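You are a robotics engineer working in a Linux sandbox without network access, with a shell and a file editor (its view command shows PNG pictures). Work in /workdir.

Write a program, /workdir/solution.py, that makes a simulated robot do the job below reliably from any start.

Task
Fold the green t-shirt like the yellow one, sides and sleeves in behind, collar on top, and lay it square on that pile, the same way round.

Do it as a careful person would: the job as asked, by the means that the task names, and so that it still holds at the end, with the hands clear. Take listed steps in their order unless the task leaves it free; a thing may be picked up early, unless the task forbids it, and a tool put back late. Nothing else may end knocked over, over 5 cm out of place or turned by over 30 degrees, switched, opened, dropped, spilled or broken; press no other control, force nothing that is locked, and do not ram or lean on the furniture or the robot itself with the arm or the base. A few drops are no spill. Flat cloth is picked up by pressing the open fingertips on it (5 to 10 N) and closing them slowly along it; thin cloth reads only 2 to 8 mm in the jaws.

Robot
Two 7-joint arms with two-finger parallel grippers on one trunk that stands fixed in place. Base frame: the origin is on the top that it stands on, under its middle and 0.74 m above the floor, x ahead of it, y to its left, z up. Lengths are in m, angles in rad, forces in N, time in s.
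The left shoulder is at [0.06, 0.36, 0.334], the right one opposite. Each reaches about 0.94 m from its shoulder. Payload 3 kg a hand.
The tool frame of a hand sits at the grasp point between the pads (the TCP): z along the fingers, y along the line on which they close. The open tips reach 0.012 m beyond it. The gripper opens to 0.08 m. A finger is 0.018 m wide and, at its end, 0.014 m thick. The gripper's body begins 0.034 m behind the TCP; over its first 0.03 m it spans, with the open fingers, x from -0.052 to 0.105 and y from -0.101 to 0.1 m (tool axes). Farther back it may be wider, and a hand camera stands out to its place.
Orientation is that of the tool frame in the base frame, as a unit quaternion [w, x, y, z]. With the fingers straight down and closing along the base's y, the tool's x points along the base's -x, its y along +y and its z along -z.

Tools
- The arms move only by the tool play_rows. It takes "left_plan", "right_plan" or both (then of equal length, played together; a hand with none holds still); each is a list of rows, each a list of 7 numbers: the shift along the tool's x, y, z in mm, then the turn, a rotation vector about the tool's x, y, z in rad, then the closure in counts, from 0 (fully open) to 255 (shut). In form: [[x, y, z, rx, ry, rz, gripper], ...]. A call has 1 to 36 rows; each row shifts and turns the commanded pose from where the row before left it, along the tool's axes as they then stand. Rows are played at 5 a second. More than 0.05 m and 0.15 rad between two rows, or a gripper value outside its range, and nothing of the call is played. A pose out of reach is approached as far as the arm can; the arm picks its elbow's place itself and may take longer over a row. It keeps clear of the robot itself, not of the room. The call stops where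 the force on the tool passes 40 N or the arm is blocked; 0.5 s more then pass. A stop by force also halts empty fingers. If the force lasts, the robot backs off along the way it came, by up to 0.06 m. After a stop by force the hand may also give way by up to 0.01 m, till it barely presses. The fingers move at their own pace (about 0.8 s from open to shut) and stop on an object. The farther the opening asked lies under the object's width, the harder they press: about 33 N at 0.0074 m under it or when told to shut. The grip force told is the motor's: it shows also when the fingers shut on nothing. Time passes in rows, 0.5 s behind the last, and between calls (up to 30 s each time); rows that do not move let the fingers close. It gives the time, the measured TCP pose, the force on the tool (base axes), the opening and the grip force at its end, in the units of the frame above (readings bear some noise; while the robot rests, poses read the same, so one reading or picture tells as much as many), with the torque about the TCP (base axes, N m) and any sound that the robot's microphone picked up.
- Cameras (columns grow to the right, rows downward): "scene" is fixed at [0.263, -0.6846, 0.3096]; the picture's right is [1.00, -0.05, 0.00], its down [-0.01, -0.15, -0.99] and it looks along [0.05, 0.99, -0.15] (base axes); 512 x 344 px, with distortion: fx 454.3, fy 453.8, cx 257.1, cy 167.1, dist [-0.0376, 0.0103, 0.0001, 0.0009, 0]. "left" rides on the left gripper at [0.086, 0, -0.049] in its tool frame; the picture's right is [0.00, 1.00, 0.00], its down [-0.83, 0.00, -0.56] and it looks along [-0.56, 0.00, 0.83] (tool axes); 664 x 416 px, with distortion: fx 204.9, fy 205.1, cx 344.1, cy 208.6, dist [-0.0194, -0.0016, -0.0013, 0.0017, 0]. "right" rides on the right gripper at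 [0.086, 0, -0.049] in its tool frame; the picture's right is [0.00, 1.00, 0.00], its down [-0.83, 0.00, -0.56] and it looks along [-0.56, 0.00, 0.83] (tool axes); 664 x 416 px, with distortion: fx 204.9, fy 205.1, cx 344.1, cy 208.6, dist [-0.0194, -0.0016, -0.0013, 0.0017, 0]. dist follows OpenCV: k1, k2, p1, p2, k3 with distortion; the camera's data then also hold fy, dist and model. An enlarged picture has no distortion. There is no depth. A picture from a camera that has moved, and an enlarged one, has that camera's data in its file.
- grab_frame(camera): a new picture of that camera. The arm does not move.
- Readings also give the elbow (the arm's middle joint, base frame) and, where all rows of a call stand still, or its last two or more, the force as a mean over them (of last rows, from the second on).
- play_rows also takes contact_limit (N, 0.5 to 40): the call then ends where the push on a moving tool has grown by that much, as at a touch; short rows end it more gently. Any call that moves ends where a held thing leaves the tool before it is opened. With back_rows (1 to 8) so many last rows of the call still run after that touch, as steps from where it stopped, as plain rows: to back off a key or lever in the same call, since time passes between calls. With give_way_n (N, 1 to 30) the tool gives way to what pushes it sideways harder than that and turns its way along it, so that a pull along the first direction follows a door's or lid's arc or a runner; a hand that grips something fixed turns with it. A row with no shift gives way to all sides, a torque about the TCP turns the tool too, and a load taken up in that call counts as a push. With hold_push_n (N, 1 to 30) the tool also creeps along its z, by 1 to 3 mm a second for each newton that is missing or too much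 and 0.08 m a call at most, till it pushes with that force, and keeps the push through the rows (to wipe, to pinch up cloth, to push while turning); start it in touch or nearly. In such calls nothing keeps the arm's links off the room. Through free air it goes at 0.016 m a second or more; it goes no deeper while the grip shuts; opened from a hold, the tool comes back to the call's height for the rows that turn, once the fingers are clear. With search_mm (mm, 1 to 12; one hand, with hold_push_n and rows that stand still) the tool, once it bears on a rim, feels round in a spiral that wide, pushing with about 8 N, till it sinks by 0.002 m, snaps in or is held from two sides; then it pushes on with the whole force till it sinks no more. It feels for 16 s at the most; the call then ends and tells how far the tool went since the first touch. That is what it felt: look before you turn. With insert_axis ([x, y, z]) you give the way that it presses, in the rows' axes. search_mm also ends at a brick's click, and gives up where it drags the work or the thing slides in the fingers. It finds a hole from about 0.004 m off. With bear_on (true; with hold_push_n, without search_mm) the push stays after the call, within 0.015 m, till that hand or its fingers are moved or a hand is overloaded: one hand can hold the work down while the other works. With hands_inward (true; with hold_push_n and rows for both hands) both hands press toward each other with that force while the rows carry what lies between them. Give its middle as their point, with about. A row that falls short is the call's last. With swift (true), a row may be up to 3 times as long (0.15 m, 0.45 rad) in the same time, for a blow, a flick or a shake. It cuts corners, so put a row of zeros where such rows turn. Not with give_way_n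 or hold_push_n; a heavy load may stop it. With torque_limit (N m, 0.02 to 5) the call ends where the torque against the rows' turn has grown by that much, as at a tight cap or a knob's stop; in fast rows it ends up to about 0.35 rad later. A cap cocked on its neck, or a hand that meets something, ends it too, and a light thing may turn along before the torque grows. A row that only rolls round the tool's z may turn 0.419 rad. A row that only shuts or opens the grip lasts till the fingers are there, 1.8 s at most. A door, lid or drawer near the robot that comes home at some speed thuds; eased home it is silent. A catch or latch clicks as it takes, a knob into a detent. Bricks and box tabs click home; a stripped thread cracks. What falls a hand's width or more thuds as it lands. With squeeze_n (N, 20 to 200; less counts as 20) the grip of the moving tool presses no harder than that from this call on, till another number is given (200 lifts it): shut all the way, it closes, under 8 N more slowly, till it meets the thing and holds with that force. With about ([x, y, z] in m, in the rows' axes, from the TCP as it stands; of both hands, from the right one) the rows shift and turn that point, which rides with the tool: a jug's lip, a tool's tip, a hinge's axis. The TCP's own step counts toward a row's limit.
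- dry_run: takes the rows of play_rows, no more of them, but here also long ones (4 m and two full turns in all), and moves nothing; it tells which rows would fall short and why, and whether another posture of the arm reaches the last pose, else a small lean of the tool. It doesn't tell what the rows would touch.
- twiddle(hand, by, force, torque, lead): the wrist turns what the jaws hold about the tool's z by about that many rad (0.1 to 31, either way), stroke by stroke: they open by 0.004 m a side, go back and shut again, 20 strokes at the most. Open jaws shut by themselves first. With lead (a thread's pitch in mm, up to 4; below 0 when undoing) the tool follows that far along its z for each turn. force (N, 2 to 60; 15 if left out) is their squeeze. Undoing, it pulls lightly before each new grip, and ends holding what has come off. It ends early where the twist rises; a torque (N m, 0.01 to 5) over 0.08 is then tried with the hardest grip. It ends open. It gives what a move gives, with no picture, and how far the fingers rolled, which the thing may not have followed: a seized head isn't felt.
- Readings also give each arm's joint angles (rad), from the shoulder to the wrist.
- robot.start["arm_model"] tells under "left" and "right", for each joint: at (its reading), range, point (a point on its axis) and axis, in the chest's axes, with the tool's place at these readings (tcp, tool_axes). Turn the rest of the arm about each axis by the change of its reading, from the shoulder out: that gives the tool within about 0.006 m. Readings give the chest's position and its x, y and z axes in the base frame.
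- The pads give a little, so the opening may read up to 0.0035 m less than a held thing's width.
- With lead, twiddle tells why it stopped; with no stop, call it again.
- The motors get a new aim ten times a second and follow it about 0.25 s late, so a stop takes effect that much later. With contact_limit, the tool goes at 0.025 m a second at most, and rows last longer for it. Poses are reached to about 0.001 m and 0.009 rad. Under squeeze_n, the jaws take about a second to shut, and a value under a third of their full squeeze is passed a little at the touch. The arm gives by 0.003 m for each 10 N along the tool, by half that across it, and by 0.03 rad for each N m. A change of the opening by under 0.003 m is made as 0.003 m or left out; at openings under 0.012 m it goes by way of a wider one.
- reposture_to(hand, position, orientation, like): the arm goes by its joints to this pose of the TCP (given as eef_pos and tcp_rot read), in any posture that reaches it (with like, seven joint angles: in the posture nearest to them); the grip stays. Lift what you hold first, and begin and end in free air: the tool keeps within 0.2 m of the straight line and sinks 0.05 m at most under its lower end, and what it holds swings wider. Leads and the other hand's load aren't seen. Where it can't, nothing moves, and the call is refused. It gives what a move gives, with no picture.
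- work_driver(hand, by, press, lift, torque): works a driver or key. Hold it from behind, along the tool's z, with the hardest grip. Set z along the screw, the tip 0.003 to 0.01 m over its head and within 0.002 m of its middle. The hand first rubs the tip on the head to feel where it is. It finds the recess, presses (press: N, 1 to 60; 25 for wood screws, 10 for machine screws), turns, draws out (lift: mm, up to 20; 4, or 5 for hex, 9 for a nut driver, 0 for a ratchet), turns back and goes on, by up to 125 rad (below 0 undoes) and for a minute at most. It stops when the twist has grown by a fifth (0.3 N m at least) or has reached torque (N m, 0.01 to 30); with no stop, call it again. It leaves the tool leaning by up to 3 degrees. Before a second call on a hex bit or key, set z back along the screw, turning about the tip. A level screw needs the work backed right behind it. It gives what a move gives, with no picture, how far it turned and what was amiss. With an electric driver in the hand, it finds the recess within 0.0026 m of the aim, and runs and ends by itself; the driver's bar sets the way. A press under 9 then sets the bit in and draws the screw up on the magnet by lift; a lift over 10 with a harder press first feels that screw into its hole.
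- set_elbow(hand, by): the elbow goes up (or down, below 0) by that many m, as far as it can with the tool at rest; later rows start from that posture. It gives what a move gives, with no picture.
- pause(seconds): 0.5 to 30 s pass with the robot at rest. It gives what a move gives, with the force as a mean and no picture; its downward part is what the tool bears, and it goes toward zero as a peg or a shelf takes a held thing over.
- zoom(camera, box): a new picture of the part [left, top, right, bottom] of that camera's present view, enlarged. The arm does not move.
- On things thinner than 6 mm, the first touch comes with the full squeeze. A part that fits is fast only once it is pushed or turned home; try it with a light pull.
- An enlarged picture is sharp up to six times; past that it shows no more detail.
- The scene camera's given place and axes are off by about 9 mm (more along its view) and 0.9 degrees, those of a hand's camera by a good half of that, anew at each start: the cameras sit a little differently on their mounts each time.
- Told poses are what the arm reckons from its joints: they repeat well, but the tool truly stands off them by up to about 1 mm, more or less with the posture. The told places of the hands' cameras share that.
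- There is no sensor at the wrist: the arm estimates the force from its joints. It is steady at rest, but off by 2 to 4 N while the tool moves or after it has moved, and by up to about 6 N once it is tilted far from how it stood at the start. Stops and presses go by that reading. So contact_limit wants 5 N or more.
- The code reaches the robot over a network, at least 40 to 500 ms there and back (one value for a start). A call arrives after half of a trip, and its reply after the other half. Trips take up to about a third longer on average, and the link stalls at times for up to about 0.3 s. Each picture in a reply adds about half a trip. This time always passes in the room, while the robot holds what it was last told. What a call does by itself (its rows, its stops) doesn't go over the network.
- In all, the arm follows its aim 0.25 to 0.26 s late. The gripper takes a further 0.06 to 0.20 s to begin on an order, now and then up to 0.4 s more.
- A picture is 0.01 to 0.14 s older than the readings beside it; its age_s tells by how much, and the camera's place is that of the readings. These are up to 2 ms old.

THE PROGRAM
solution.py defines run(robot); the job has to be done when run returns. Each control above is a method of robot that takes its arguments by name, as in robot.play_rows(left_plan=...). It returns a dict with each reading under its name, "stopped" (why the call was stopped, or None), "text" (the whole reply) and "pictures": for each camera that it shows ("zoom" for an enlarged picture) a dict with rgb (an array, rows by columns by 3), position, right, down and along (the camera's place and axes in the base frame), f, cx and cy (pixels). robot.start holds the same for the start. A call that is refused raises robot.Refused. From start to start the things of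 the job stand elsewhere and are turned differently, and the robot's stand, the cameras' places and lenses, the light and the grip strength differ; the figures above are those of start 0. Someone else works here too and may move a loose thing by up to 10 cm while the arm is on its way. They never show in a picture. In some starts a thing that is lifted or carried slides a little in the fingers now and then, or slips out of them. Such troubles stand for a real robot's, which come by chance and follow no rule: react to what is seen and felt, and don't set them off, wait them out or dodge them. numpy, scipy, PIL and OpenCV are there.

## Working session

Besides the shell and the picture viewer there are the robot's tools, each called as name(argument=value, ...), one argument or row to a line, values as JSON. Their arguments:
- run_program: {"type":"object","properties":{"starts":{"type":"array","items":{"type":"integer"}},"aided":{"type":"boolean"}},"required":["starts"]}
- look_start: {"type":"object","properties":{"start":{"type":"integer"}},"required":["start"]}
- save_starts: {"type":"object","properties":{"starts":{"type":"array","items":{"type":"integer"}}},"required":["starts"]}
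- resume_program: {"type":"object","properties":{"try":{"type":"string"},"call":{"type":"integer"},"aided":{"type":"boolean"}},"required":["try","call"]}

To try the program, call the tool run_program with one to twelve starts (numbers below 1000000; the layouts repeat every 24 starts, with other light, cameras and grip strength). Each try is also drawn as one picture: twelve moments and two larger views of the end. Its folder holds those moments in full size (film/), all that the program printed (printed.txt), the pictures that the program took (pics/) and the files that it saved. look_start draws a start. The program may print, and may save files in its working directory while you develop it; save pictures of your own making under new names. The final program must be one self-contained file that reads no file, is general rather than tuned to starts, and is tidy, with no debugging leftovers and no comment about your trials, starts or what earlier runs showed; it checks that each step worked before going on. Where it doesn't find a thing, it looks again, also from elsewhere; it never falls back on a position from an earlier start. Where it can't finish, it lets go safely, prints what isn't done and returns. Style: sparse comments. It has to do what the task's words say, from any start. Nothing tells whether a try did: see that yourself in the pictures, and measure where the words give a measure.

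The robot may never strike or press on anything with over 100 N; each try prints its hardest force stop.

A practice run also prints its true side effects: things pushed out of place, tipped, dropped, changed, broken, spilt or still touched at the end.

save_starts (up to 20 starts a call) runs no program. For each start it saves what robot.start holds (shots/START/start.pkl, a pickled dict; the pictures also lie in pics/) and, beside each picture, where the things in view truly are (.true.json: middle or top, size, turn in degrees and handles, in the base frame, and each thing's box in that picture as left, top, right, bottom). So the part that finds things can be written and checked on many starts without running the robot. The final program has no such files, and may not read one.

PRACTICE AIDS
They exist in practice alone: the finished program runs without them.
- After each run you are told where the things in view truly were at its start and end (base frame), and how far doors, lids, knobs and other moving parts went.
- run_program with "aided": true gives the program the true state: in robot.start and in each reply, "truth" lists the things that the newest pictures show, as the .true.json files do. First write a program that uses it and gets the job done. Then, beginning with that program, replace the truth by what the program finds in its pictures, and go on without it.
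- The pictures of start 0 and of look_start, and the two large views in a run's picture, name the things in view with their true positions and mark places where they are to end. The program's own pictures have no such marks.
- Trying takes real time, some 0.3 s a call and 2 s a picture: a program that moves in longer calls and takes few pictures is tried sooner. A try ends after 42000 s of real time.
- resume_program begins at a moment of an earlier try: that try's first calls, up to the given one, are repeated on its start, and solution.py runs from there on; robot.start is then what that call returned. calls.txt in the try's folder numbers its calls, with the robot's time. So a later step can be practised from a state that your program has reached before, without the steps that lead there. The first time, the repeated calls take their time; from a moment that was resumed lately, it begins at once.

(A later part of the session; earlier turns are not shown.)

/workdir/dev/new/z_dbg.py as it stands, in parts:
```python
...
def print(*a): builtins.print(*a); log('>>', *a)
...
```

```bash
cd /workdir; cat dev/ends.py; cat dev/tops2.py; python3 dev/ends.py 018 0,1,2,3,4,10; grep -h "fit A" runs/018_start{0,1,2,3,4,10}/log.txt | tail -40
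```

```text
import sys,glob,cv2,numpy as np,pickle
sys.path.insert(0,'/workdir/dev')
from fits import *
# usage: ends.py RUN starts  -> last top picture + last scene film frame
run=sys.argv[1]; ims=[]
for s in sys.argv[2].split(','):
    d=f'/workdir/runs/{run}_start{s}'; fs=sorted(glob.glob(d+'/p*_top.pkl'))
    p,t=pickle.load(open(fs[-1],'rb')); c=np.array(p['position'][:2]); k=0.00085
    X,Y=np.meshgrid(c[0]+np.arange(-0.16,0.16,k),c[1]+np.arange(-0.16,0.16,k),indexing='ij')
    uv=project(p,np.dstack([X,Y,0*X+0.05])).astype(np.float32); im=cv2.remap(p['rgb'],uv[...,0],uv[...,1],cv2.INTER_CUBIC)[:,:,::-1].copy()
    cv2.rectangle(im,(int((0.16-0.0945)/k),int((0.16-0.117)/k)),(int((0.16+0.0945)/k),int((0.16+0.112)/k)),(255,255,255),1); cv2.putText(im,s,(4,18),0,0.6,(255,255,255),2); ims.append(im)
sheet(ims,min(4,len(ims)))
import sys; sys.path.insert(0,'/workdir/dev')
from fits import *
# usage: tops2.py RUN starts [slice] [scale] [cols]
run=sys.argv[1]; starts=sys.argv[2].split(','); sl=sys.argv[3] if len(sys.argv)>3 else '2:'; k=float(sys.argv[4]) if len(sys.argv)>4 else 0.55
rows=[]
for s in starts:
    d=sorted(glob.glob(f'/workdir/runs/{run}_start{s}'))[0]; row=[]
    for f in eval("sorted(glob.glob(d+'/p*_top*.pkl'))["+sl+"]"):
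        p,t=pickle.load(open(f,'rb')); hi=p['position'][2]>0.57
        rgb=plan_view(p,0.05 if hi else 0.005); im=rgb[:,:,::-1].copy(); px=lambda xy:np.round((np.asarray(xy)-MAP_ORIGIN)/CELL)[...,::-1].astype(np.int32)
        if t:
            for c,col in zip(t['own_corners']+[t['neck']],[(0,0,255),(0,140,255),(255,255,0),(255,100,0),(255,255,255)]): cv2.circle(im,tuple(px(c[:2])),3,col,-1)
        c=int(np.clip(px(p['position'][:2])[0],160,560)); im=im[45:305,c-160:c+160]
        if hi: im=cv2.resize(im[50:212,60:260],(320,260),interpolation=cv2.INTER_CUBIC)
        im=cv2.resize(im,None,fx=k,fy=k,interpolation=cv2.INTER_AREA if k<1 else cv2.INTER_CUBIC)
        cv2.putText(im,s+':'+f.split('/')[-1][1:3],(3,14),0,0.45,(255,255,255),1); row.append(im)
    rows.append(row)
if len(sys.argv)>5:
    c=int(sys.argv[5]); rows=[r[i:i+c] for r in rows for i in range(0,len(r),c)] if c>0 else [sum(rows,[])[i:i-c] for i in range(0,len(sum(rows,[])),-c)]
n=max(map(len,rows)); z=np.zeros_like(next(r for r in rows if r)[0])
cv2.imwrite('/workdir/tmp/a.png',np.vstack([np.hstack(r+[z]*(n-len(r))) for r in rows]))
  fit A0.033 p0.15 q0.14 t0.00 s0.28 h0.31 c0.00 [0.026 0.26 ] -0.70 len 0.378 spans [  0   0   0  66 146 149 138 154] [  0   0   0 -55  -2  31  42  29]
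  fit A0.101 p0.00 q0.34 t0.89 s0.40 h0.10 c0.00 [ 0.231 -0.167] 0.79 len 0.321 spans [188 204 204 200 176  97  70  46] [189 211 227 211 193 160 160 157]
  fit A0.127 p0.00 q0.38 t0.64 s0.49 h0.83 c0.00 [ 0.298 -0.223] 1.71 len 0.415 spans [242 231 207 161 158 156 154 153] [152 168 137 132 124 118 122 128]
  fit A0.129 p1.18 q0.83 t0.64 s0.66 h0.93 c0.83 [0.106 0.001] -0.06 len 0.405 spans [204 207 190 140 140 137 131 140] [230 221 203 159 158 158 158 159]
  fit A0.105 p1.14 q0.61 t0.72 s0.33 h0.80 c0.73 [0.409 0.217] -1.61 len 0.409 spans [213 236 205 155 153 150 153 171] [ 86  85  89  88  90  88  88 100]
  fit A0.072 p1.22 q0.33 t0.22 s0.19 h0.18 c0.62 [0.402 0.218] -1.58 len 0.432 spans [78 78 78 83 89 93 93 84] [ 87  87  87  88  88  86  86 109]
  fit A0.032 p0.18 q0.15 t0.00 s0.28 h0.23 c0.00 [ 0.214 -0.225] 1.15 len 0.385 spans [ 0  0  0  0 33 41 47 38] [  0   0   0   0  72 156 154 150]
  fit A0.100 p1.19 q0.85 t0.97 s0.48 h0.19 c0.86 [0.241 0.144] -0.74 len 0.297 spans [205 234 244 224 210 197 159 158] [200 211 212 202 162 101  78  53]
  fit A0.108 p0.26 q0.60 t0.11 s0.91 h0.85 c0.00 [0.079 0.031] -0.09 len 0.413 spans [184 177 157 151 154 157 159 160] [178 169 143 147 150 154 158 160]
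  fit A0.129 p1.16 q1.02 t0.88 s0.90 h0.79 c0.90 [ 0.108 -0.003] 0.00 len 0.402 spans [190 196 176 160 160 162 162 162] [187 201 199 155 155 155 155 155]
  fit A0.110 p1.16 q0.63 t0.75 s0.49 h0.43 c0.93 [0.415 0.211] -1.59 len 0.431 spans [226 234 210 163 164 165 167 168] [80 83 84 82 83 82 82 81]
  fit A0.074 p1.19 q0.29 t0.64 s0.00 h0.08 c0.90 [0.412 0.214] -1.59 len 0.434 spans [81 83 84 87 91 92 95 97] [82 84 83 84 84 83 84 84]
  fit A0.034 p0.18 q0.14 t0.00 s0.30 h0.24 c0.00 [0.365 0.376] -1.53 len 0.403 spans [  0   0   0  79 128 153 157 160] [  0   0   0 -20  27  40  50  43]
  fit A0.105 p1.19 q0.78 t0.96 s0.47 h0.05 c0.85 [0.24  0.155] -0.72 len 0.304 spans [203 245 251 236 220 204 163 163] [209 215 212 213 187 107  86  60]
  fit A0.121 p0.50 q0.52 t0.07 s0.81 h0.94 c0.00 [0.093 0.029] -0.09 len 0.418 spans [203 200 189 159 161 162 163 161] [192 185 142 147 151 157 161 165]
  fit A0.139 p1.20 q0.83 t0.93 s0.61 h0.97 c0.85 [ 0.109 -0.025] 0.05 len 0.418 spans [185 188 175 165 165 165 164 164] [204 203 209 166 165 164 164 165]
  fit A0.113 p1.18 q0.45 t0.70 s0.49 h0.21 c0.87 [0.428 0.217] -1.60 len 0.438 spans [226 247 224 167 168 169 170 171] [73 76 77 78 79 82 85 86]
  fit A0.075 p1.19 q0.38 t0.19 s0.23 h0.38 c0.75 [0.421 0.212] -1.59 len 0.440 spans [ 86  88  87  90  94  98 100  99] [79 77 78 81 81 82 83 86]
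  fit A0.034 p0.17 q0.15 t0.00 s0.24 h0.34 c0.00 [ 0.319 -0.326] 1.90 len 0.409 spans [  0   0   0  76 121 159 153 146] [  0   0   0 -25  23  17  42  55]
  fit A0.057 p0.00 q0.25 t0.96 s0.00 h0.00 c0.00 [ 0.306 -0.029] 0.10 len 0.153 spans [ 181  201  214  211  205  200  -99 -171] [200 217 233 242 246 242 235 222]
  fit A0.117 p1.13 q0.43 t0.08 s0.84 h0.87 c0.07 [ 0.323 -0.242] 1.63 len 0.421 spans [133 145 149 153 159 163 166 168] [179 193 160 158 158 158 158 159]
  fit A0.140 p1.23 q0.65 t0.68 s0.73 h0.88 c0.81 [ 0.544 -0.001] -3.16 len 0.426 spans [177 205 207 157 158 157 158 159] [198 185 173 166 167 166 168 167]
  fit A0.116 p1.26 q0.41 t0.75 s0.50 h0.00 c0.82 [0.423 0.224] -1.65 len 0.447 spans [199 246 219 159 158 157 157 158] [ 78  81  84  89  91  97 100 106]
  fit A0.077 p1.27 q0.26 t0.27 s0.17 h0.23 c0.73 [0.418 0.227] -1.61 len 0.446 spans [85 85 85 85 86 87 87 85] [82 82 84 86 86 89 92 98]
  fit A0.032 p0.16 q0.15 t0.00 s0.28 h0.22 c0.00 [ 0.148 -0.23 ] 0.97 len 0.387 spans [ 0  0  0  0 34 42 47 36] [  0   0   0   0  71 156 154 153]
  fit A0.094 p1.10 q0.76 t0.90 s0.41 h0.02 c0.84 [0.238 0.13 ] -0.72 len 0.284 spans [200 229 237 222 211 200 158 157] [209 214 211 207 179 103  78  57]
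  fit A0.106 p0.24 q0.60 t0.11 s0.89 h0.79 c0.00 [0.076 0.033] -0.09 len 0.412 spans [192 182 152 152 156 158 159 156] [177 171 143 146 149 152 156 160]
  fit A0.131 p1.12 q1.04 t0.95 s0.94 h0.52 c0.86 [ 0.107 -0.012] 0.03 len 0.398 spans [195 202 194 160 160 161 160 159] [186 205 216 159 157 156 153 152]
  fit A0.110 p1.14 q0.68 t0.82 s0.48 h0.45 c0.87 [0.406 0.215] -1.60 len 0.427 spans [220 247 219 162 161 159 158 157] [81 83 86 87 88 88 91 92]
  fit A0.072 p1.16 q0.36 t0.27 s0.12 h0.29 c0.83 [0.401 0.216] -1.59 len 0.430 spans [76 78 79 80 84 85 88 92] [82 83 84 87 85 86 85 87]
  fit A0.036 p0.21 q0.20 t0.52 s0.00 h0.00 c0.00 [0.371 0.028] 2.79 len 0.222 spans [136 138 160 165 157 147 137 118] [60 58 48 32 32 34 37 41]
  fit A0.116 p1.28 q0.57 t0.94 s0.45 h0.00 c0.80 [0.244 0.149] -0.72 len 0.321 spans [214 250 258 238 222 168 166 164] [219 230 235 228 200 118  88  57]
  fit A0.123 p0.44 q0.41 t0.03 s0.67 h0.91 c0.00 [0.101 0.009] -0.01 len 0.415 spans [191 190 157 162 166 169 171 174] [191 187 148 149 153 158 160 159]
  fit A0.147 p1.31 q0.42 t0.61 s0.50 h0.76 c0.82 [0.104 0.004] 0.03 len 0.429 spans [192 184 181 170 171 173 174 177] [224 223 218 167 165 162 161 160]
  fit A0.122 p1.37 q0.26 t0.75 s0.48 h0.00 c0.76 [ 0.418 -0.232] 1.57 len 0.456 spans [89 89 89 89 89 89 91 91] [222 260 232 170 168 166 166 166]
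  fit A0.078 p1.32 q0.24 t0.24 s0.23 h0.20 c0.77 [ 0.408 -0.231] 1.56 len 0.453 spans [88 87 87 89 91 90 92 90] [77 82 82 82 84 87 89 89]
```

View /workdir/tmp/a.png

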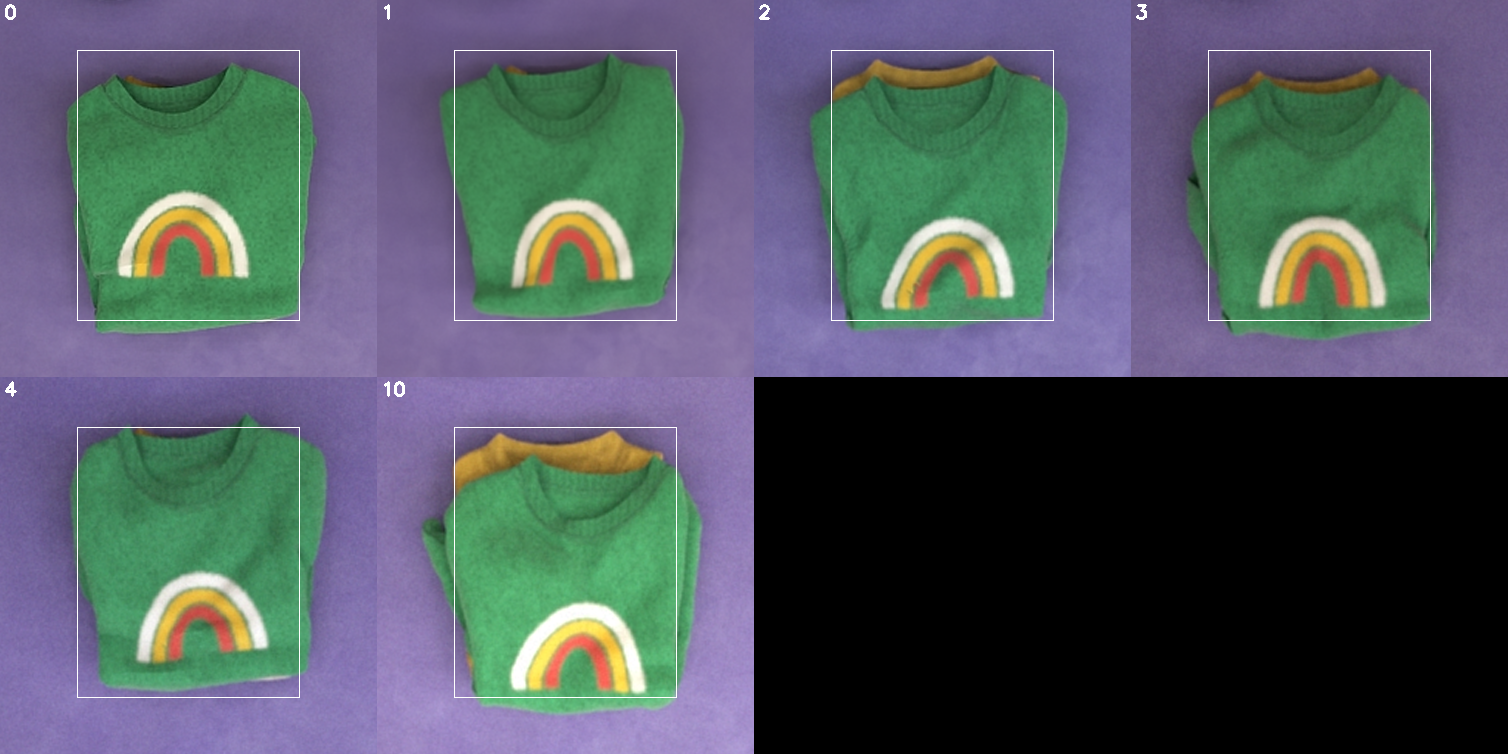

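```bash
cd /workdir; ls runs/018_start0 runs/018_start0/film runs/016_start3 runs/016_start3/pics runs/015_start3/pics| head -150; tail -30 runs/018_start0/log.txt; tail -25 runs/018_start0/calls.txt; which gcc g++ cc clang; python3 -c "import numba" ; python3 -c "import mujoco"; head -40 dev/cloth.py
```

```text
runs/015_start3/pics:
055_zoom.json
055_zoom.png
061_scene.json
061_scene.png
065_zoom.json
065_zoom.png
071_scene.json
071_scene.png
073_scene.json
073_scene.png
075_zoom.json
075_zoom.png

runs/016_start3:
calls.txt
film
film.png
log.txt
p01_scene.pkl
p02_scene.pkl
p03_top.pkl
pics
printed.txt
solution.py
state.pkl

runs/016_start3/pics:
077_zoom.json
077_zoom.png
085_scene.json
085_scene.png
087_scene.json
087_scene.png
091_zoom.json
091_zoom.png

runs/018_start0:
calls.txt
film
film.png
log.txt
p01_wide.pkl
p02_top.pkl
p03_top.pkl
p04_top.pkl
p05_top.pkl
p06_top.pkl
p07_scene.pkl
p08_top.pkl
p09_top.pkl
p10_scene.pkl
p11_top.pkl
p12_top.pkl
p13_top.pkl
p14_top.pkl
p15_top.pkl
pics
printed.txt
solution.py

runs/018_start0/film:
00_0s.png
01_16s.png
02_34s.png
03_57s.png
04_79s.png
05_98s.png
06_116s.png
07_144s.png
08_173s.png
09_209s.png
10_248s.png
11_294s.png
  t=242.6 real=5985 play n=5 hold l:[0.333 0.173 0.016] w=0.0050 F=[ 0.1 -1.7  5.3] q=[ 0.5  0.3 -0.   2.8 -0.8  0.1 -0.3] r:[ 0.316 -0.157  0.016] w=0.0043 F=[-5.1  2.2  9.4] q=[ 0.7  0.3 -0.   2.8 -0.6  0.3 -0.3]
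  t=248.4 real=6101 play n=21 l:[0.341 0.178 0.027] w=0.0050 F=[ 0.9 -1.1  0.9] q=[ 0.7  0.3 -0.3  2.8 -1.2 -0.1  0. ] r:[ 0.322 -0.165  0.025] w=0.0043 F=[ 0.1  4.6 -1.5] q=[ 0.9  0.3 -0.5  2.8 -1.1 -0.1  0.1]
  t=250.6 real=6146 play n=3 l:[0.341 0.177 0.077] w=0.0220 F=[-0.5  1.2 -0.5] q=[ 0.3  0.1  0.2  2.9 -0.6  0.1 -0.6] r:[ 0.322 -0.165  0.076] w=0.0222 F=[-1.6  4.5 -1.8] q=[ 0.5  0.  -0.   2.9 -0.6  0.1 -0.4]
  plan 5 options cpu 0.0 best ['3.2']
    chose 1 base 1.0 leans l0.2,-0.2 r0.0,0.2 | l0.6,0.0 r0.2,0.0 |
  t=254.2 real=6157 play n=9 l:[0.361 0.434 0.509] w=0.0800 F=[-0.2 -1.   1.5] q=[-0.2 -0.4  0.   2.  -0.1  2.1 -0.2] r:[ 0.459 -0.49   0.331] w=0.0222 F=[-1.5  1.9  0.9] q=[ 0.2 -0.3 -0.4  2.3 -0.2  1.3 -0.6]
pic 13 top {'own_corners': [[0.343, -0.186, 0.002], [0.498, -0.153, 0.022], [0.345, 0.097, 0.001], [0.453, 0.115, 0.004]], 'neck': [0.408, 0.202, 0.002], 'lies_open': 0.47}
  plan 5 options cpu 0.0 best ['0.0']
    chose 0 base 0.0 leans l0.6,0.0 |  |
  t=257.9 real=6168 play n=6 l:[0.394 0.001 0.462] w=0.0800 F=[-0.7  1.3  0.8] q=[0.1 0.1 0.5 1.6 0.3 1.9 0.7]
pic 14 top {'own_corners': [[0.343, -0.186, 0.002], [0.498, -0.153, 0.022], [0.345, 0.097, 0.001], [0.453, 0.115, 0.004]], 'neck': [0.408, 0.202, 0.002], 'lies_open': 0.47}
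  fit A0.072 p1.22 q0.33 t0.22 s0.19 h0.18 c0.62 [0.402 0.218] -1.58 len 0.432 spans [78 78 78 83 89 93 93 84] [ 87  87  87  88  88  86  86 109]
>> folding the shirt across and onto the pile
  plan 12 options cpu 0.6 best ['1.5']
    chose 0 base 0.0 leans l0.2,0.0 r0.2,0.0 | l0.4,-0.0 r-0.1,0.0 | l0.4,-0.0 r-0.1,0.0 | l0.2,0.0 r-0.2,-0.2 | l0.2,0.0 r-0.2,0.0 | l0.2,0.2 r-0.2,-0.2 | l0.4,0.2 r-0.1,-0.2 | l0.5,0.4 r-0.0,-0.1 |  | l0.5,0.4 r-0.0,-0.1 | l0.4,0.2 r-0.1,-0.2 | l0.3,0.1 r-0.1,-0.3 |
  t=264.6 real=6206 play n=18 l:[ 0.475 -0.005  0.026] w=0.0500 F=[-0.1  1.   0.7] q=[ 0.2  0.7  0.5  1.9 -0.1  0.9 -2.4] r:[ 0.332 -0.004  0.027] w=0.0503 F=[-0.8  2.9 -0.5] q=[ 0.9  0.4 -0.1  2.5 -0.5  0.1  1.4]
  t=267.0 real=6256 play n=7 hold l:[ 0.472 -0.005  0.018] w=0.0500 F=[-0.6  2.1  7.5] q=[ 0.2  0.7  0.5  1.9 -0.1  0.8 -2.4] r:[ 0.333 -0.003  0.016] w=0.0500 F=[-3.6 -1.5  7.7] q=[ 0.9  0.4 -0.1  2.5 -0.5  0.1  1.4]
  t=274.5 real=6419 play n=7 hold l:[ 0.472 -0.006  0.018] w=0.0067 F=[-1.5  0.4 10. ] q=[ 0.2  0.8  0.5  1.9 -0.1  0.8 -2.4] r:[ 0.334 -0.003  0.017] w=0.0063 F=[-4.3  4.6  7.1] q=[ 0.9  0.4 -0.1  2.5 -0.5  0.1  1.4]
  t=283.2 real=6702 play n=36 l:[0.284 0.503 0.211] w=0.0063 F=[-0.7  0.9  2. ] q=[ 0.  -0.4 -0.6  2.7 -0.2  1.3 -1.9] r:[0.29  0.366 0.211] w=0.0047 F=[-1.7  0.9 -1.4] q=[ 1.3  0.7 -0.1  1.4  0.1  0.9 -0.4]
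  t=285.7 real=6791 play n=8 l:[0.405 0.508 0.075] w=0.0063 F=[-0.8 -0.8  0.9] q=[ 0.1  0.2 -0.5  2.5  0.2  0.8 -2.1] r:[0.412 0.369 0.076] w=0.0047 F=[-1.3  2.9  0.1] q=[ 1.2  1.  -0.1  1.2  0.1  0.6 -0.5]
  t=287.8 real=6855 play n=4 l:[0.424 0.51  0.126] w=0.0302 F=[-2.2  1.4 -0.8] q=[ 0.1  0.1 -0.5  2.5  0.1  0.9 -2. ] r:[0.431 0.37  0.126] w=0.0297 F=[-0.3  2.2  0.5] q=[ 1.2  1.  -0.1  1.2  0.1  0.6 -0.6]
  plan 5 options cpu 0.1 best ['0.2']
    chose 0 base 0.0 leans l0.6,0.0 r0.2,0.0 |  |
  t=292.1 real=6869 play n=12 l:[0.364 0.436 0.507] w=0.0800 F=[-0.5  0.   0.4] q=[ 0.  -0.4 -0.2  2.  -0.1  2.1 -0.1] r:[ 0.461 -0.489  0.331] w=0.0297 F=[-2.1  1.6 -0.5] q=[ 0.4 -0.3 -0.6  2.3 -0.2  1.3 -0.5]
pic 15 top {'own_corners': [[0.254, 0.37, 0.046], [0.272, 0.535, 0.033], [0.291, 0.418, 0.048], [0.259, 0.474, 0.061]], 'neck': [0.223, 0.423, 0.043], 'lies_open': 0.29}
>> edges off the pile's by [-0.012 -0.003  0.018  0.005] size [0.211 0.226]
  plan 5 options cpu 0.0 best ['0.1']
    chose 0 base 0.0 leans l0.2,0.0 |  |
  t=294.3 real=6876 play n=3 l:[0.46  0.49  0.331] w=0.0800 F=[-0.7 -1.3  1.9] q=[ 0.1 -0.2 -0.3  2.3 -0.1  1.3 -0.6]
>> done: the shirt lies folded on the pile
69 217.6 s play_rows
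70 219.0 s play_rows
71 221.1 s play_rows
72 224.2 s play_rows
73 226.5 s reposture_to
74 226.9 s zoom
75 231.1 s play_rows
76 233.5 s play_rows
77 235.1 s play_rows
78 242.6 s play_rows
79 248.4 s play_rows
80 250.6 s play_rows
81 254.2 s play_rows
82 254.7 s zoom
83 257.9 s play_rows
84 258.2 s zoom
85 264.6 s play_rows
86 267.0 s play_rows
87 274.5 s play_rows
88 283.2 s play_rows
89 285.7 s play_rows
90 287.8 s play_rows
91 292.1 s play_rows
92 292.5 s zoom
93 294.3 s play_rows
import numpy as np,cv2,scipy.sparse as sp
from scipy.spatial import Delaunay
HALF=np.array([[0,0.013],[0.03,0.011],[0.05,0],[0.06,0.012],[0.131,0.042],[0.235,0.125],[0.195,0.205],[0.157,0.178],[0.155,0.415]])
POLY=np.r_[HALF,(HALF[::-1]*[-1,1])[:-1]]
def inpoly(P): return np.array([cv2.pointPolygonTest((POLY*1000).astype(np.float32),(float(p[0]*1000),float(p[1]*1000)),True) for p in P])/1000
class Cloth:
    def __init__(s,start,kind,pile=None):
        rng=s.rng=np.random.default_rng(start); h=0.017; s.pile=pile
        B=np.concatenate([np.linspace(a,b,int(np.ceil(np.linalg.norm(b-a)/h)),endpoint=False) for a,b in zip(POLY,np.roll(POLY,-1,0))])
        G=np.array([[(i+0.5*(j%2))*h,j*h*0.87] for i in range(-16,16) for j in range(30)]); G=G[inpoly(G)>0.008]
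        s.uv=uv=np.r_[B,G]; D=Delaunay(uv); T=D.simplices; ok=inpoly(uv[T].mean(1))>0.001; s.T=T=T[ok]
        E={}
        for t in T:
            for k in range(3): E.setdefault(tuple(sorted((t[k],t[k-1]))),[]).append(t[k-2])
        used=[set() for _ in uv]; cols={}
        for a,b in E:
            c=next(c for c in range(20) if c not in used[a] and c not in used[b]); used[a].add(c); used[b].add(c); cols.setdefault(c,[]).append((a,b))
        s.cols=[(np.array(v)[:,0],np.array(v)[:,1],np.linalg.norm(uv[np.array(v)[:,0]]-uv[np.array(v)[:,1]],axis=1)) for v in cols.values()]
        Bd=np.array([v for v in E.values() if len(v)==2]); n=len(Bd)
        s.Bm=sp.csr_matrix((np.r_[np.ones(n),-np.ones(n)],(np.r_[np.arange(n),np.arange(n)],np.r_[Bd[:,0],Bd[:,1]])),shape=(n,len(uv))); s.Bt=s.Bm.T.tocsr(); s.Bl=np.linalg.norm(s.Bm@uv,axis=1)
        P=np.array([[u,v] for u in np.arange(-0.05,0.05,0.003) for v in np.arange(0.12,0.2,0.003)]); r=np.linalg.norm((P-[0,0.2])/[0.0535,0.074],axis=1); P=P[(r>0.44)&(r<0.78)]
        si=D.find_simplex(P); idx=np.cumsum(ok)-1; b=np.einsum('nij,nj->ni',D.transform[si,:2],P-D.transform[si,2]); s.pt=idx[si]; s.pb=np.c_[b,1-b.sum(1)]
        s.att={}; s.t=0; s.land=np.zeros(len(uv)); s.v=np.zeros((len(uv),3)); s.still=0; s.tools=None; s.F={}
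        e1,e2=uv[T[:,1]]-uv[T[:,0]],uv[T[:,2]]-uv[T[:,0]]; s.sign=-np.sign(e1[:,0]*e2[:,1]-e1[:,1]*e2[:,0])
        a={'near':0,'far':np.pi,'heap':0,'down':np.pi,'hemfar':0}[kind]+rng.normal()*0.05; al=np.array([np.cos(a),np.sin(a)]); ac=np.array([-al[1],al[0]])*(-1 if kind in('down','hemfar') else 1)
        s.x=np.c_[np.array([0.32 if kind!='hemfar' else 0.28,0.0])+uv[:,:1]*ac+(uv[:,1:]-0.21)*al,np.full(len(uv),0.002)]
        if kind=='heap':
            i=rng.choice(np.nonzero(inpoly(uv)>0.04)[0]); c=np.array([rng.uniform(0.22,0.31),rng.uniform(-0.1,0.1)])
            s.x[:,:2]+=c-s.x[i,:2]; s.att['x']=(np.array([i]),np.zeros((1,3)))
            for t in np.linspace(0,1,60):
                z=0.45*min(1,t/0.35) if t<0.5 else 0.45*(1-t)*2+0.01
                s.sim(0.1,{'x':(np.r_[c+0.06*np.array([np.sin(9*t),np.cos(14*t)])*(t>0.5),z],np.eye(3))})
            s.att={}; s.sim(1,{})
    def ground(s,x):
        if s.pile is None: return 0.002
        return 0.002+0.042*((np.abs(x[...,0]-s.pile[0])<0.115)&(np.abs(x[...,1]-s.pile[1])<0.092))-2.0*(x[...,0]>0.52)
    def sim(s,dt,poses):
        n=int(round(dt/0.004)); h=dt/n; x=s.x
        start={k:x[s.att[k][0]].copy() for k in s.att}; goal={k:poses[k][0]+s.att[k][1]@poses[k][1].T for k in s.att}
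        teth={k:np.linalg.norm(s.uv[:,None]-s.uv[s.att[k][0]],axis=2) for k in s.att}; teth={k:(s.att[k][0][d.argmin(1)],d.min(1)*1.01+0.002) for k,d in teth.items()}which: no gcc in (/usr/local/sbin:/usr/local/bin:/usr/sbin:/usr/bin:/sbin:/bin)
which: no g++ in (/usr/local/sbin:/usr/local/bin:/usr/sbin:/usr/bin:/sbin:/bin)
which: no cc in (/usr/local/sbin:/usr/local/bin:/usr/sbin:/usr/bin:/sbin:/bin)
which: no clang in (/usr/local/sbin:/usr/local/bin:/usr/sbin:/usr/bin:/sbin:/bin)
Traceback (most recent call last):
  File "<string>", line 1, in <module>
    import numba
ModuleNotFoundError: No module named 'numba'
```

```bash
cd /workdir; for r in 010 011 012 013 014 015 016; do echo == $r; ls -la --time-style=full-iso runs/${r}_start3 | awk '{print $6,$7,$9}' | sort | sed -n '2p;$p'; wc -l runs/${r}_start3/calls.txt; tail -1 runs/${r}_start3/calls.txt | cut -c1-200; done; cat runs/018_start0/printed.txt | tail -30
```

```text
== 010
1970-01-01 00:00:00.000000000 calls.txt
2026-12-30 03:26:35.586170863 ..
44 runs/010_start3/calls.txt
44 96.3 s zoom
== 011
1970-01-01 00:00:00.000000000 calls.txt
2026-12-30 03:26:35.586170863 ..
38 runs/011_start3/calls.txt
38 108.0 s zoom
== 012
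1970-01-01 00:00:00.000000000 calls.txt
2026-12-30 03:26:35.586170863 ..
49 runs/012_start3/calls.txt
49 129.6 s zoom
== 013
1970-01-01 00:00:00.000000000 calls.txt
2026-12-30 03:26:35.586170863 ..
65 runs/013_start3/calls.txt
65 163.2 s grab_frame
== 014
1970-01-01 00:00:00.000000000 calls.txt
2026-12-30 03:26:35.586170863 ..
66 runs/014_start3/calls.txt
66 163.9 s grab_frame
== 015
1970-01-01 00:00:00.000000000 calls.txt
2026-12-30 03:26:35.586170863 ..
55 runs/015_start3/calls.txt
55 149.4 s zoom
== 016
1970-01-01 00:00:00.000000000 calls.txt
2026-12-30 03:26:35.586170863 ..
67 runs/016_start3/calls.txt
67 181.5 s zoom
drawing the shirt out by its tips
hanging the shirt by its top
hanging the shirt by its hem
folding the first side behind
folding the second side behind
folding the shirt across and onto the pile
edges off the pile's by [-0.012 -0.003  0.018  0.005] size [0.211 0.226]
done: the shirt lies folded on the pile
```

```bash
cd /workdir; python3 -c "import mujoco; print(mujoco.__version__)"; python3 -m pip list 2>/dev/null | head -60; nproc; cat runs/016_start3/log.txt | cut -c1-220 | tail -30
python3 - <<'E'
import cv2,numpy as np
ims=[cv2.imread(f'runs/016_start3/pics/{n}_scene.png') for n in ('085','087')]
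ims+=[cv2.imread(f'runs/016_start3/pics/091_zoom.png')]
print([i.shape for i in ims])
ims=[cv2.resize(i,(768,516),interpolation=cv2.INTER_CUBIC) for i in ims]
cv2.imwrite('tmp/a.png',np.hstack(ims[:2]))
E
```

```text
3.10.0
2
plan 1 cost 0.00 margin 0.016 arms
  t=153.1 real=707 n=15 swift l:[0.305 0.01  0.025] miss=0.002 w=0.0500 F=[-0.9  0.7  0.4] q=[ 0.5  0.4  0.3  2.6 -0.6  0.2  1.3] r:[ 0.462 -0.004  0.025] miss=0.002 w=0.0503 F=[ 0.3 -2.8  0.3] q=[ 0.4  0.6  0.2  2.   0.
    !! ['stops so far: 3, the hardest at 71 N']
  t=155.1 real=747 n=7 hold_push_n l:[0.305 0.011 0.015] miss=0.010 w=0.0500 F=[-0.3  0.6  3.1] q=[ 0.6  0.4  0.3  2.6 -0.6  0.2  1.3] r:[ 0.46  -0.003  0.017] miss=0.008 w=0.0503 F=[ 2.5 -3.4  6.5] q=[ 0.5  0.6  0.2  2.
    !! ['stops so far: 3, the hardest at 71 N']
  t=156.5 real=775 n=4 hold_push_n l:[0.305 0.01  0.015] miss=0.001 w=0.0500 F=[-1.   1.3  7. ] q=[ 0.6  0.4  0.3  2.5 -0.6  0.2  1.3] r:[ 0.46  -0.003  0.017] miss=0.000 w=0.0503 F=[ 2.6 -3.3  6.4] q=[ 0.5  0.6  0.2  2.
    !! ['stops so far: 3, the hardest at 71 N']
  t=163.7 real=939 n=8 hold_push_n l:[0.305 0.01  0.015] miss=0.001 w=0.0037 F=[-2.   5.3 22.8] q=[ 0.6  0.4  0.3  2.6 -0.6  0.2  1.3] r:[ 0.46  -0.003  0.017] miss=0.000 w=0.0067 F=[ 2.  -5.1  5.9] q=[ 0.5  0.6  0.2  2.
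    !! ['stops so far: 3, the hardest at 71 N']
plan 1 cost 0.00 margin 0.020 arms
  t=168.7 real=1048 n=22  l:[0.401 0.201 0.317] miss=0.003 w=0.0033 F=[ 0.3 -1.2  0. ] q=[ 0.4 -0.5 -0.   2.6  0.1  1.  -1.2] r:[0.398 0.037 0.316] miss=0.005 w=0.0044 F=[ 2.6 -3.2 -2.1] q=[ 0.4 -0.2  0.4  2.4  0.6  0.7 
    !! ['stops so far: 3, the hardest at 71 N']
pic 1 scene {'own_corners': [[0.404, 0.029, 0.137], [0.427, 0.17, 0.122], [0.389, 0.142, 0.164], [0.395, 0.098, 0.165]], 'neck': [0.378, 0.124, 0.093], 'lies_open': 0.13}
plan 1 cost 0.00 margin 0.035 left joints
  t=172.6 real=1142 n=15  l:[0.236 0.516 0.299] miss=0.001 w=0.0033 F=[3.3 0.9 0.7] q=[ 0.1 -0.5 -0.5  2.6 -0.4  1.8 -1.8] r:[0.237 0.355 0.301] miss=0.002 w=0.0041 F=[ 1.7 -2.8 -0.8] q=[ 0.7  0.6  0.7  1.6  0.5  0.8 -0.
    !! ['stops so far: 3, the hardest at 71 N']
pic 2 scene {'own_corners': [[0.224, 0.347, 0.122], [0.227, 0.488, 0.102], [0.207, 0.463, 0.147], [0.218, 0.404, 0.152]], 'neck': [0.189, 0.438, 0.086], 'lies_open': 0.13}
plan 1 cost 0.00 margin 0.039 left joints
  t=176.4 real=1243 n=14  l:[0.418 0.515 0.074] miss=0.001 w=0.0033 F=[0.4 0.  0.5] q=[ 0.1  0.3 -0.5  2.5  0.1  0.8 -2. ] r:[0.419 0.354 0.075] miss=0.001 w=0.0041 F=[ 1.3 -3.4 -1.4] q=[ 0.7  1.1  0.4  1.3  0.3  0.6 -0.
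    !! ['stops so far: 3, the hardest at 71 N']
plan 1 cost 0.00 margin 0.049 right reach
  t=179.2 real=1283 n=9 swift l:[0.42  0.5   0.251] miss=0.001 w=0.0303 F=[ 1.6  1.5 -1.3] q=[ 0.1 -0.2 -0.5  2.4 -0.1  1.3 -1.8] r:[ 0.451 -0.     0.25 ] miss=0.001 w=0.0303 F=[ 1.5 -1.1 -1.3] q=[ 0.6  0.1  0.1  2.2 -0.
    !! ['stops so far: 3, the hardest at 71 N']
plan 1 cost 0.00 margin 0.050 right reach
  t=181.4 real=1289 n=7 swift l:[0.424 0.436 0.411] miss=0.001 w=0.0795 F=[ 0.1  0.7 -1.9] q=[ 0.1 -0.2 -0.2  2.  -0.1  1.9 -0.1] r:[ 0.44  -0.499  0.332] miss=0.002 w=0.0303 F=[ 2.2 -2.3 -0.7] q=[ 0.1 -0.3 -0.4  2.4 -0.
    !! ['stops so far: 3, the hardest at 71 N']
pic 3 top {'own_corners': [[0.285, 0.336, 0.027], [0.27, 0.494, 0.045], [0.283, 0.466, 0.055], [0.287, 0.402, 0.057]], 'neck': [0.213, 0.441, 0.043], 'lies_open': 0.34}
[(344, 512, 3), (344, 512, 3), (415, 664, 3)]
```

View /workdir/tmp/a.png

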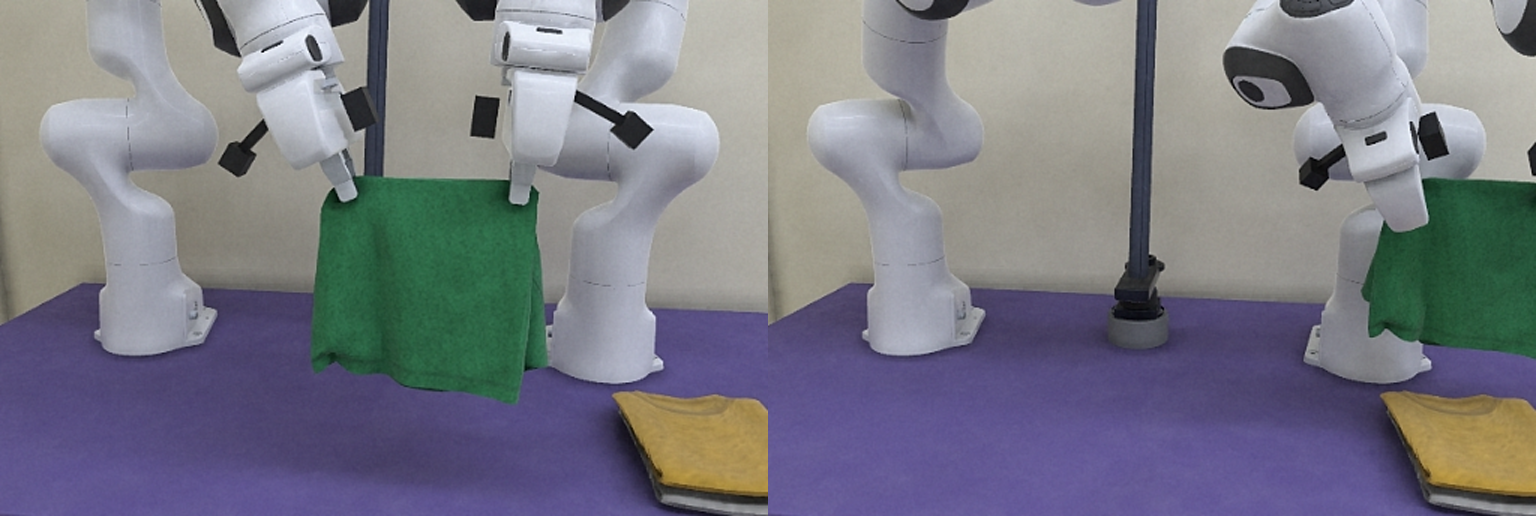

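```bash
cd /workdir; cat dev/new/y_dry.py; cat tmp/dry.py; python3 - <<'E'
import pickle,glob
d=pickle.load(open(sorted(glob.glob('runs/017_start*/dry.pkl'))[0],'rb'))
print(type(d),len(d))
for x in d[:8]:
    print([type(v) for v in x]); 
    for v in x:
        if isinstance(v,str): print(v[:900])
        if isinstance(v,dict) and 'text' in v: print(v['text'][:900])
E
```

```text
def run(robot):
    spy = Spy(robot); job = Job(spy); H = job.hands
    rng = np.random.default_rng(START); out = []
    for n in range(45):
        if n % 3 < 2:
            c = np.array([rng.uniform(0.33, 0.44), rng.uniform(-0.1, 0.05)]); turn = rng.choice([-1, 1]) * np.pi / 2 + rng.uniform(-0.15, 0.15); z = 0.03
            leans = {h: rng.choice([0, 0.12, 0.25, 0.38]) * SIDE[h] * direction(turn + np.pi / 2) + rng.choice([0, 0, 0.15]) * np.array([0, SIDE[h]]) for h in HANDS}
        else:
            c = np.array([rng.uniform(0.23, 0.43), rng.choice([0.35, 0.435, 0.535, 0.1])]); turn = 0; z = 0.075 + 0.43 - c[0]
            leans = {h: LEANS[rng.integers(25)] * 0.6 + [0.4, 0] for h in HANDS}
        def at(half, z):
            return {h: state(c + SIDE[h] * half * direction(turn + np.pi / 2), z, turn - SIDE[h] * np.pi / 2, leans[h], 0.04) for h in HANDS}
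        S = {}
        for h in HANDS:
            a = H.state(h); w = at(0.05, 0.28)[h]; w[1] += 0.2 * SIDE[h]; w[0] = max(w[0], 0.36)
            S[h] = np.r_[np.linspace(a, w, 9), np.linspace(w, at(0.12, z)[h], 7)[1:], np.linspace(at(0.12, z)[h], at(0.03, z)[h], 19)[1:]]
        rows = {h + '_plan': [rows_between(a, b, 1)[0].tolist() for a, b in zip(S[h], S[h][1:])] for h in HANDS}
        try: text = robot.dry_run(**rows)['text']
        except robot.Refused as e: text = 'REFUSED ' + str(e)
        out.append((S, text, {h: H.joints(h) for h in HANDS}))
        if n < 3: builtins.print(text)
    pickle.dump(out, open('dry.pkl', 'wb'))
    try:
        job.find_pile(); s = job.look(); Fit(s)
        builtins.print(open('log.txt').read())
    except Exception as e:
        builtins.print(open('log.txt').read(), repr(e))
import pickle,numpy as np,cv2,sys,os
exec(open('/workdir/dev/new/a_arms.py').read())
import re,collections
rows=[]
for s in (0,1,2,3,4,5,7,9,11,13,14,15):
    d=pickle.load(open(f'/workdir/shots/{s}/start.pkl','rb')); M={h:ArmModel(d['arm_model'][h],np.array(d['chest position'])) for h in HANDS}
    for n,(S,text,q) in enumerate(pickle.load(open(f'/workdir/runs/017_start{s}/dry.pkl','rb'))):
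        B={}; 
        for h in HANDS:
            _,b,m=M[h].rehearse(q[h][None],S[h][None,1:],lambda xy:-1); B[h]=(b[0],m[0])
        gap=arm_gap(B['left'][0],B['right'][0]); sep=np.linalg.norm(S['left'][1:,:2]-S['right'][1:,:2],axis=1)
        for line in text.split('\n'):
            m=re.search(r'(\w+) hand would fall short: row ([\d, ]+) \(row (\d+): ([^;]*);',line)
            if m: r=int(m[3])-1; rows.append((m[4],n%3==2,r+1,gap[r],sep[r],B[m[1]][1].min(),m[1],len(m[2].split(',')),S['left'][-1,0]>S['right'][-1,0],S[m[1]][r+1]))
            else: rows.append((line[:30],n%3==2,32,gap[-1],sep[-1],min(B[h][1].min() for h in HANDS),'',0,0,0))
for k,v in collections.Counter((r[0],r[1]) for r in rows).items():
    a=np.array([r[2:6] for r in rows if (r[0],r[1])==k],float); print(k,v,'\n  row',np.percentile(a[:,0],[0,10,50,90,100]),'gap',np.percentile(a[:,1],[0,10,50,90,100]).round(3),'sep',np.percentile(a[:,2],[0,10,50,90,100]).round(3),'margin',np.percentile(a[:,3],[0,10,50,90,100]).round(3))
np.set_printoptions(precision=2,suppress=True)
for r in [r for r in rows if 'body' in r[0] or 'other' in r[0] and r[2]<26][:24]: print(r[0][-12:],r[1:3],'%.3f %.3f %.3f'%r[3:6],r[6:8],r[-1])
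<class 'list'> 45
[<class 'dict'>, <class 'str'>, <class 'dict'>]
right hand would fall short: row 14 (row 14: the arm would meet the robot's body; short by 0.047 m and 0.0 rad; another posture of the arm reaches the last pose)
[<class 'dict'>, <class 'str'>, <class 'dict'>]
every row is in reach
[<class 'dict'>, <class 'str'>, <class 'dict'>]
every row is in reach
[<class 'dict'>, <class 'str'>, <class 'dict'>]
every row is in reach
[<class 'dict'>, <class 'str'>, <class 'dict'>]
right hand would fall short: row 10, 11, 12, 28, 29, 30, 31, 32 (row 10: joint 2, 4 at its end (1 is at the shoulder); short by 0.01 m and 0.0 rad; another posture of the arm reaches the last pose)
[<class 'dict'>, <class 'str'>, <class 'dict'>]
right hand would fall short: row 7, 8, 9, 10, 11, 12, 13, 14, 15, 16, 17, 18, 19, 20, 21, 22, 23, 24, 25, 26, 27, 28, 29, 30, 31, 32 (row 7: the arm is stretched; short by 0.023 m and 0.087 rad; no clear posture reaches the last pose from here)
[<class 'dict'>, <class 'str'>, <class 'dict'>]
left hand would fall short: row 25 (row 25: the arm would meet the other arm; short by 0.005 m and 0.0 rad; another posture of the arm reaches the last pose)
[<class 'dict'>, <class 'str'>, <class 'dict'>]
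every row is in reach
```

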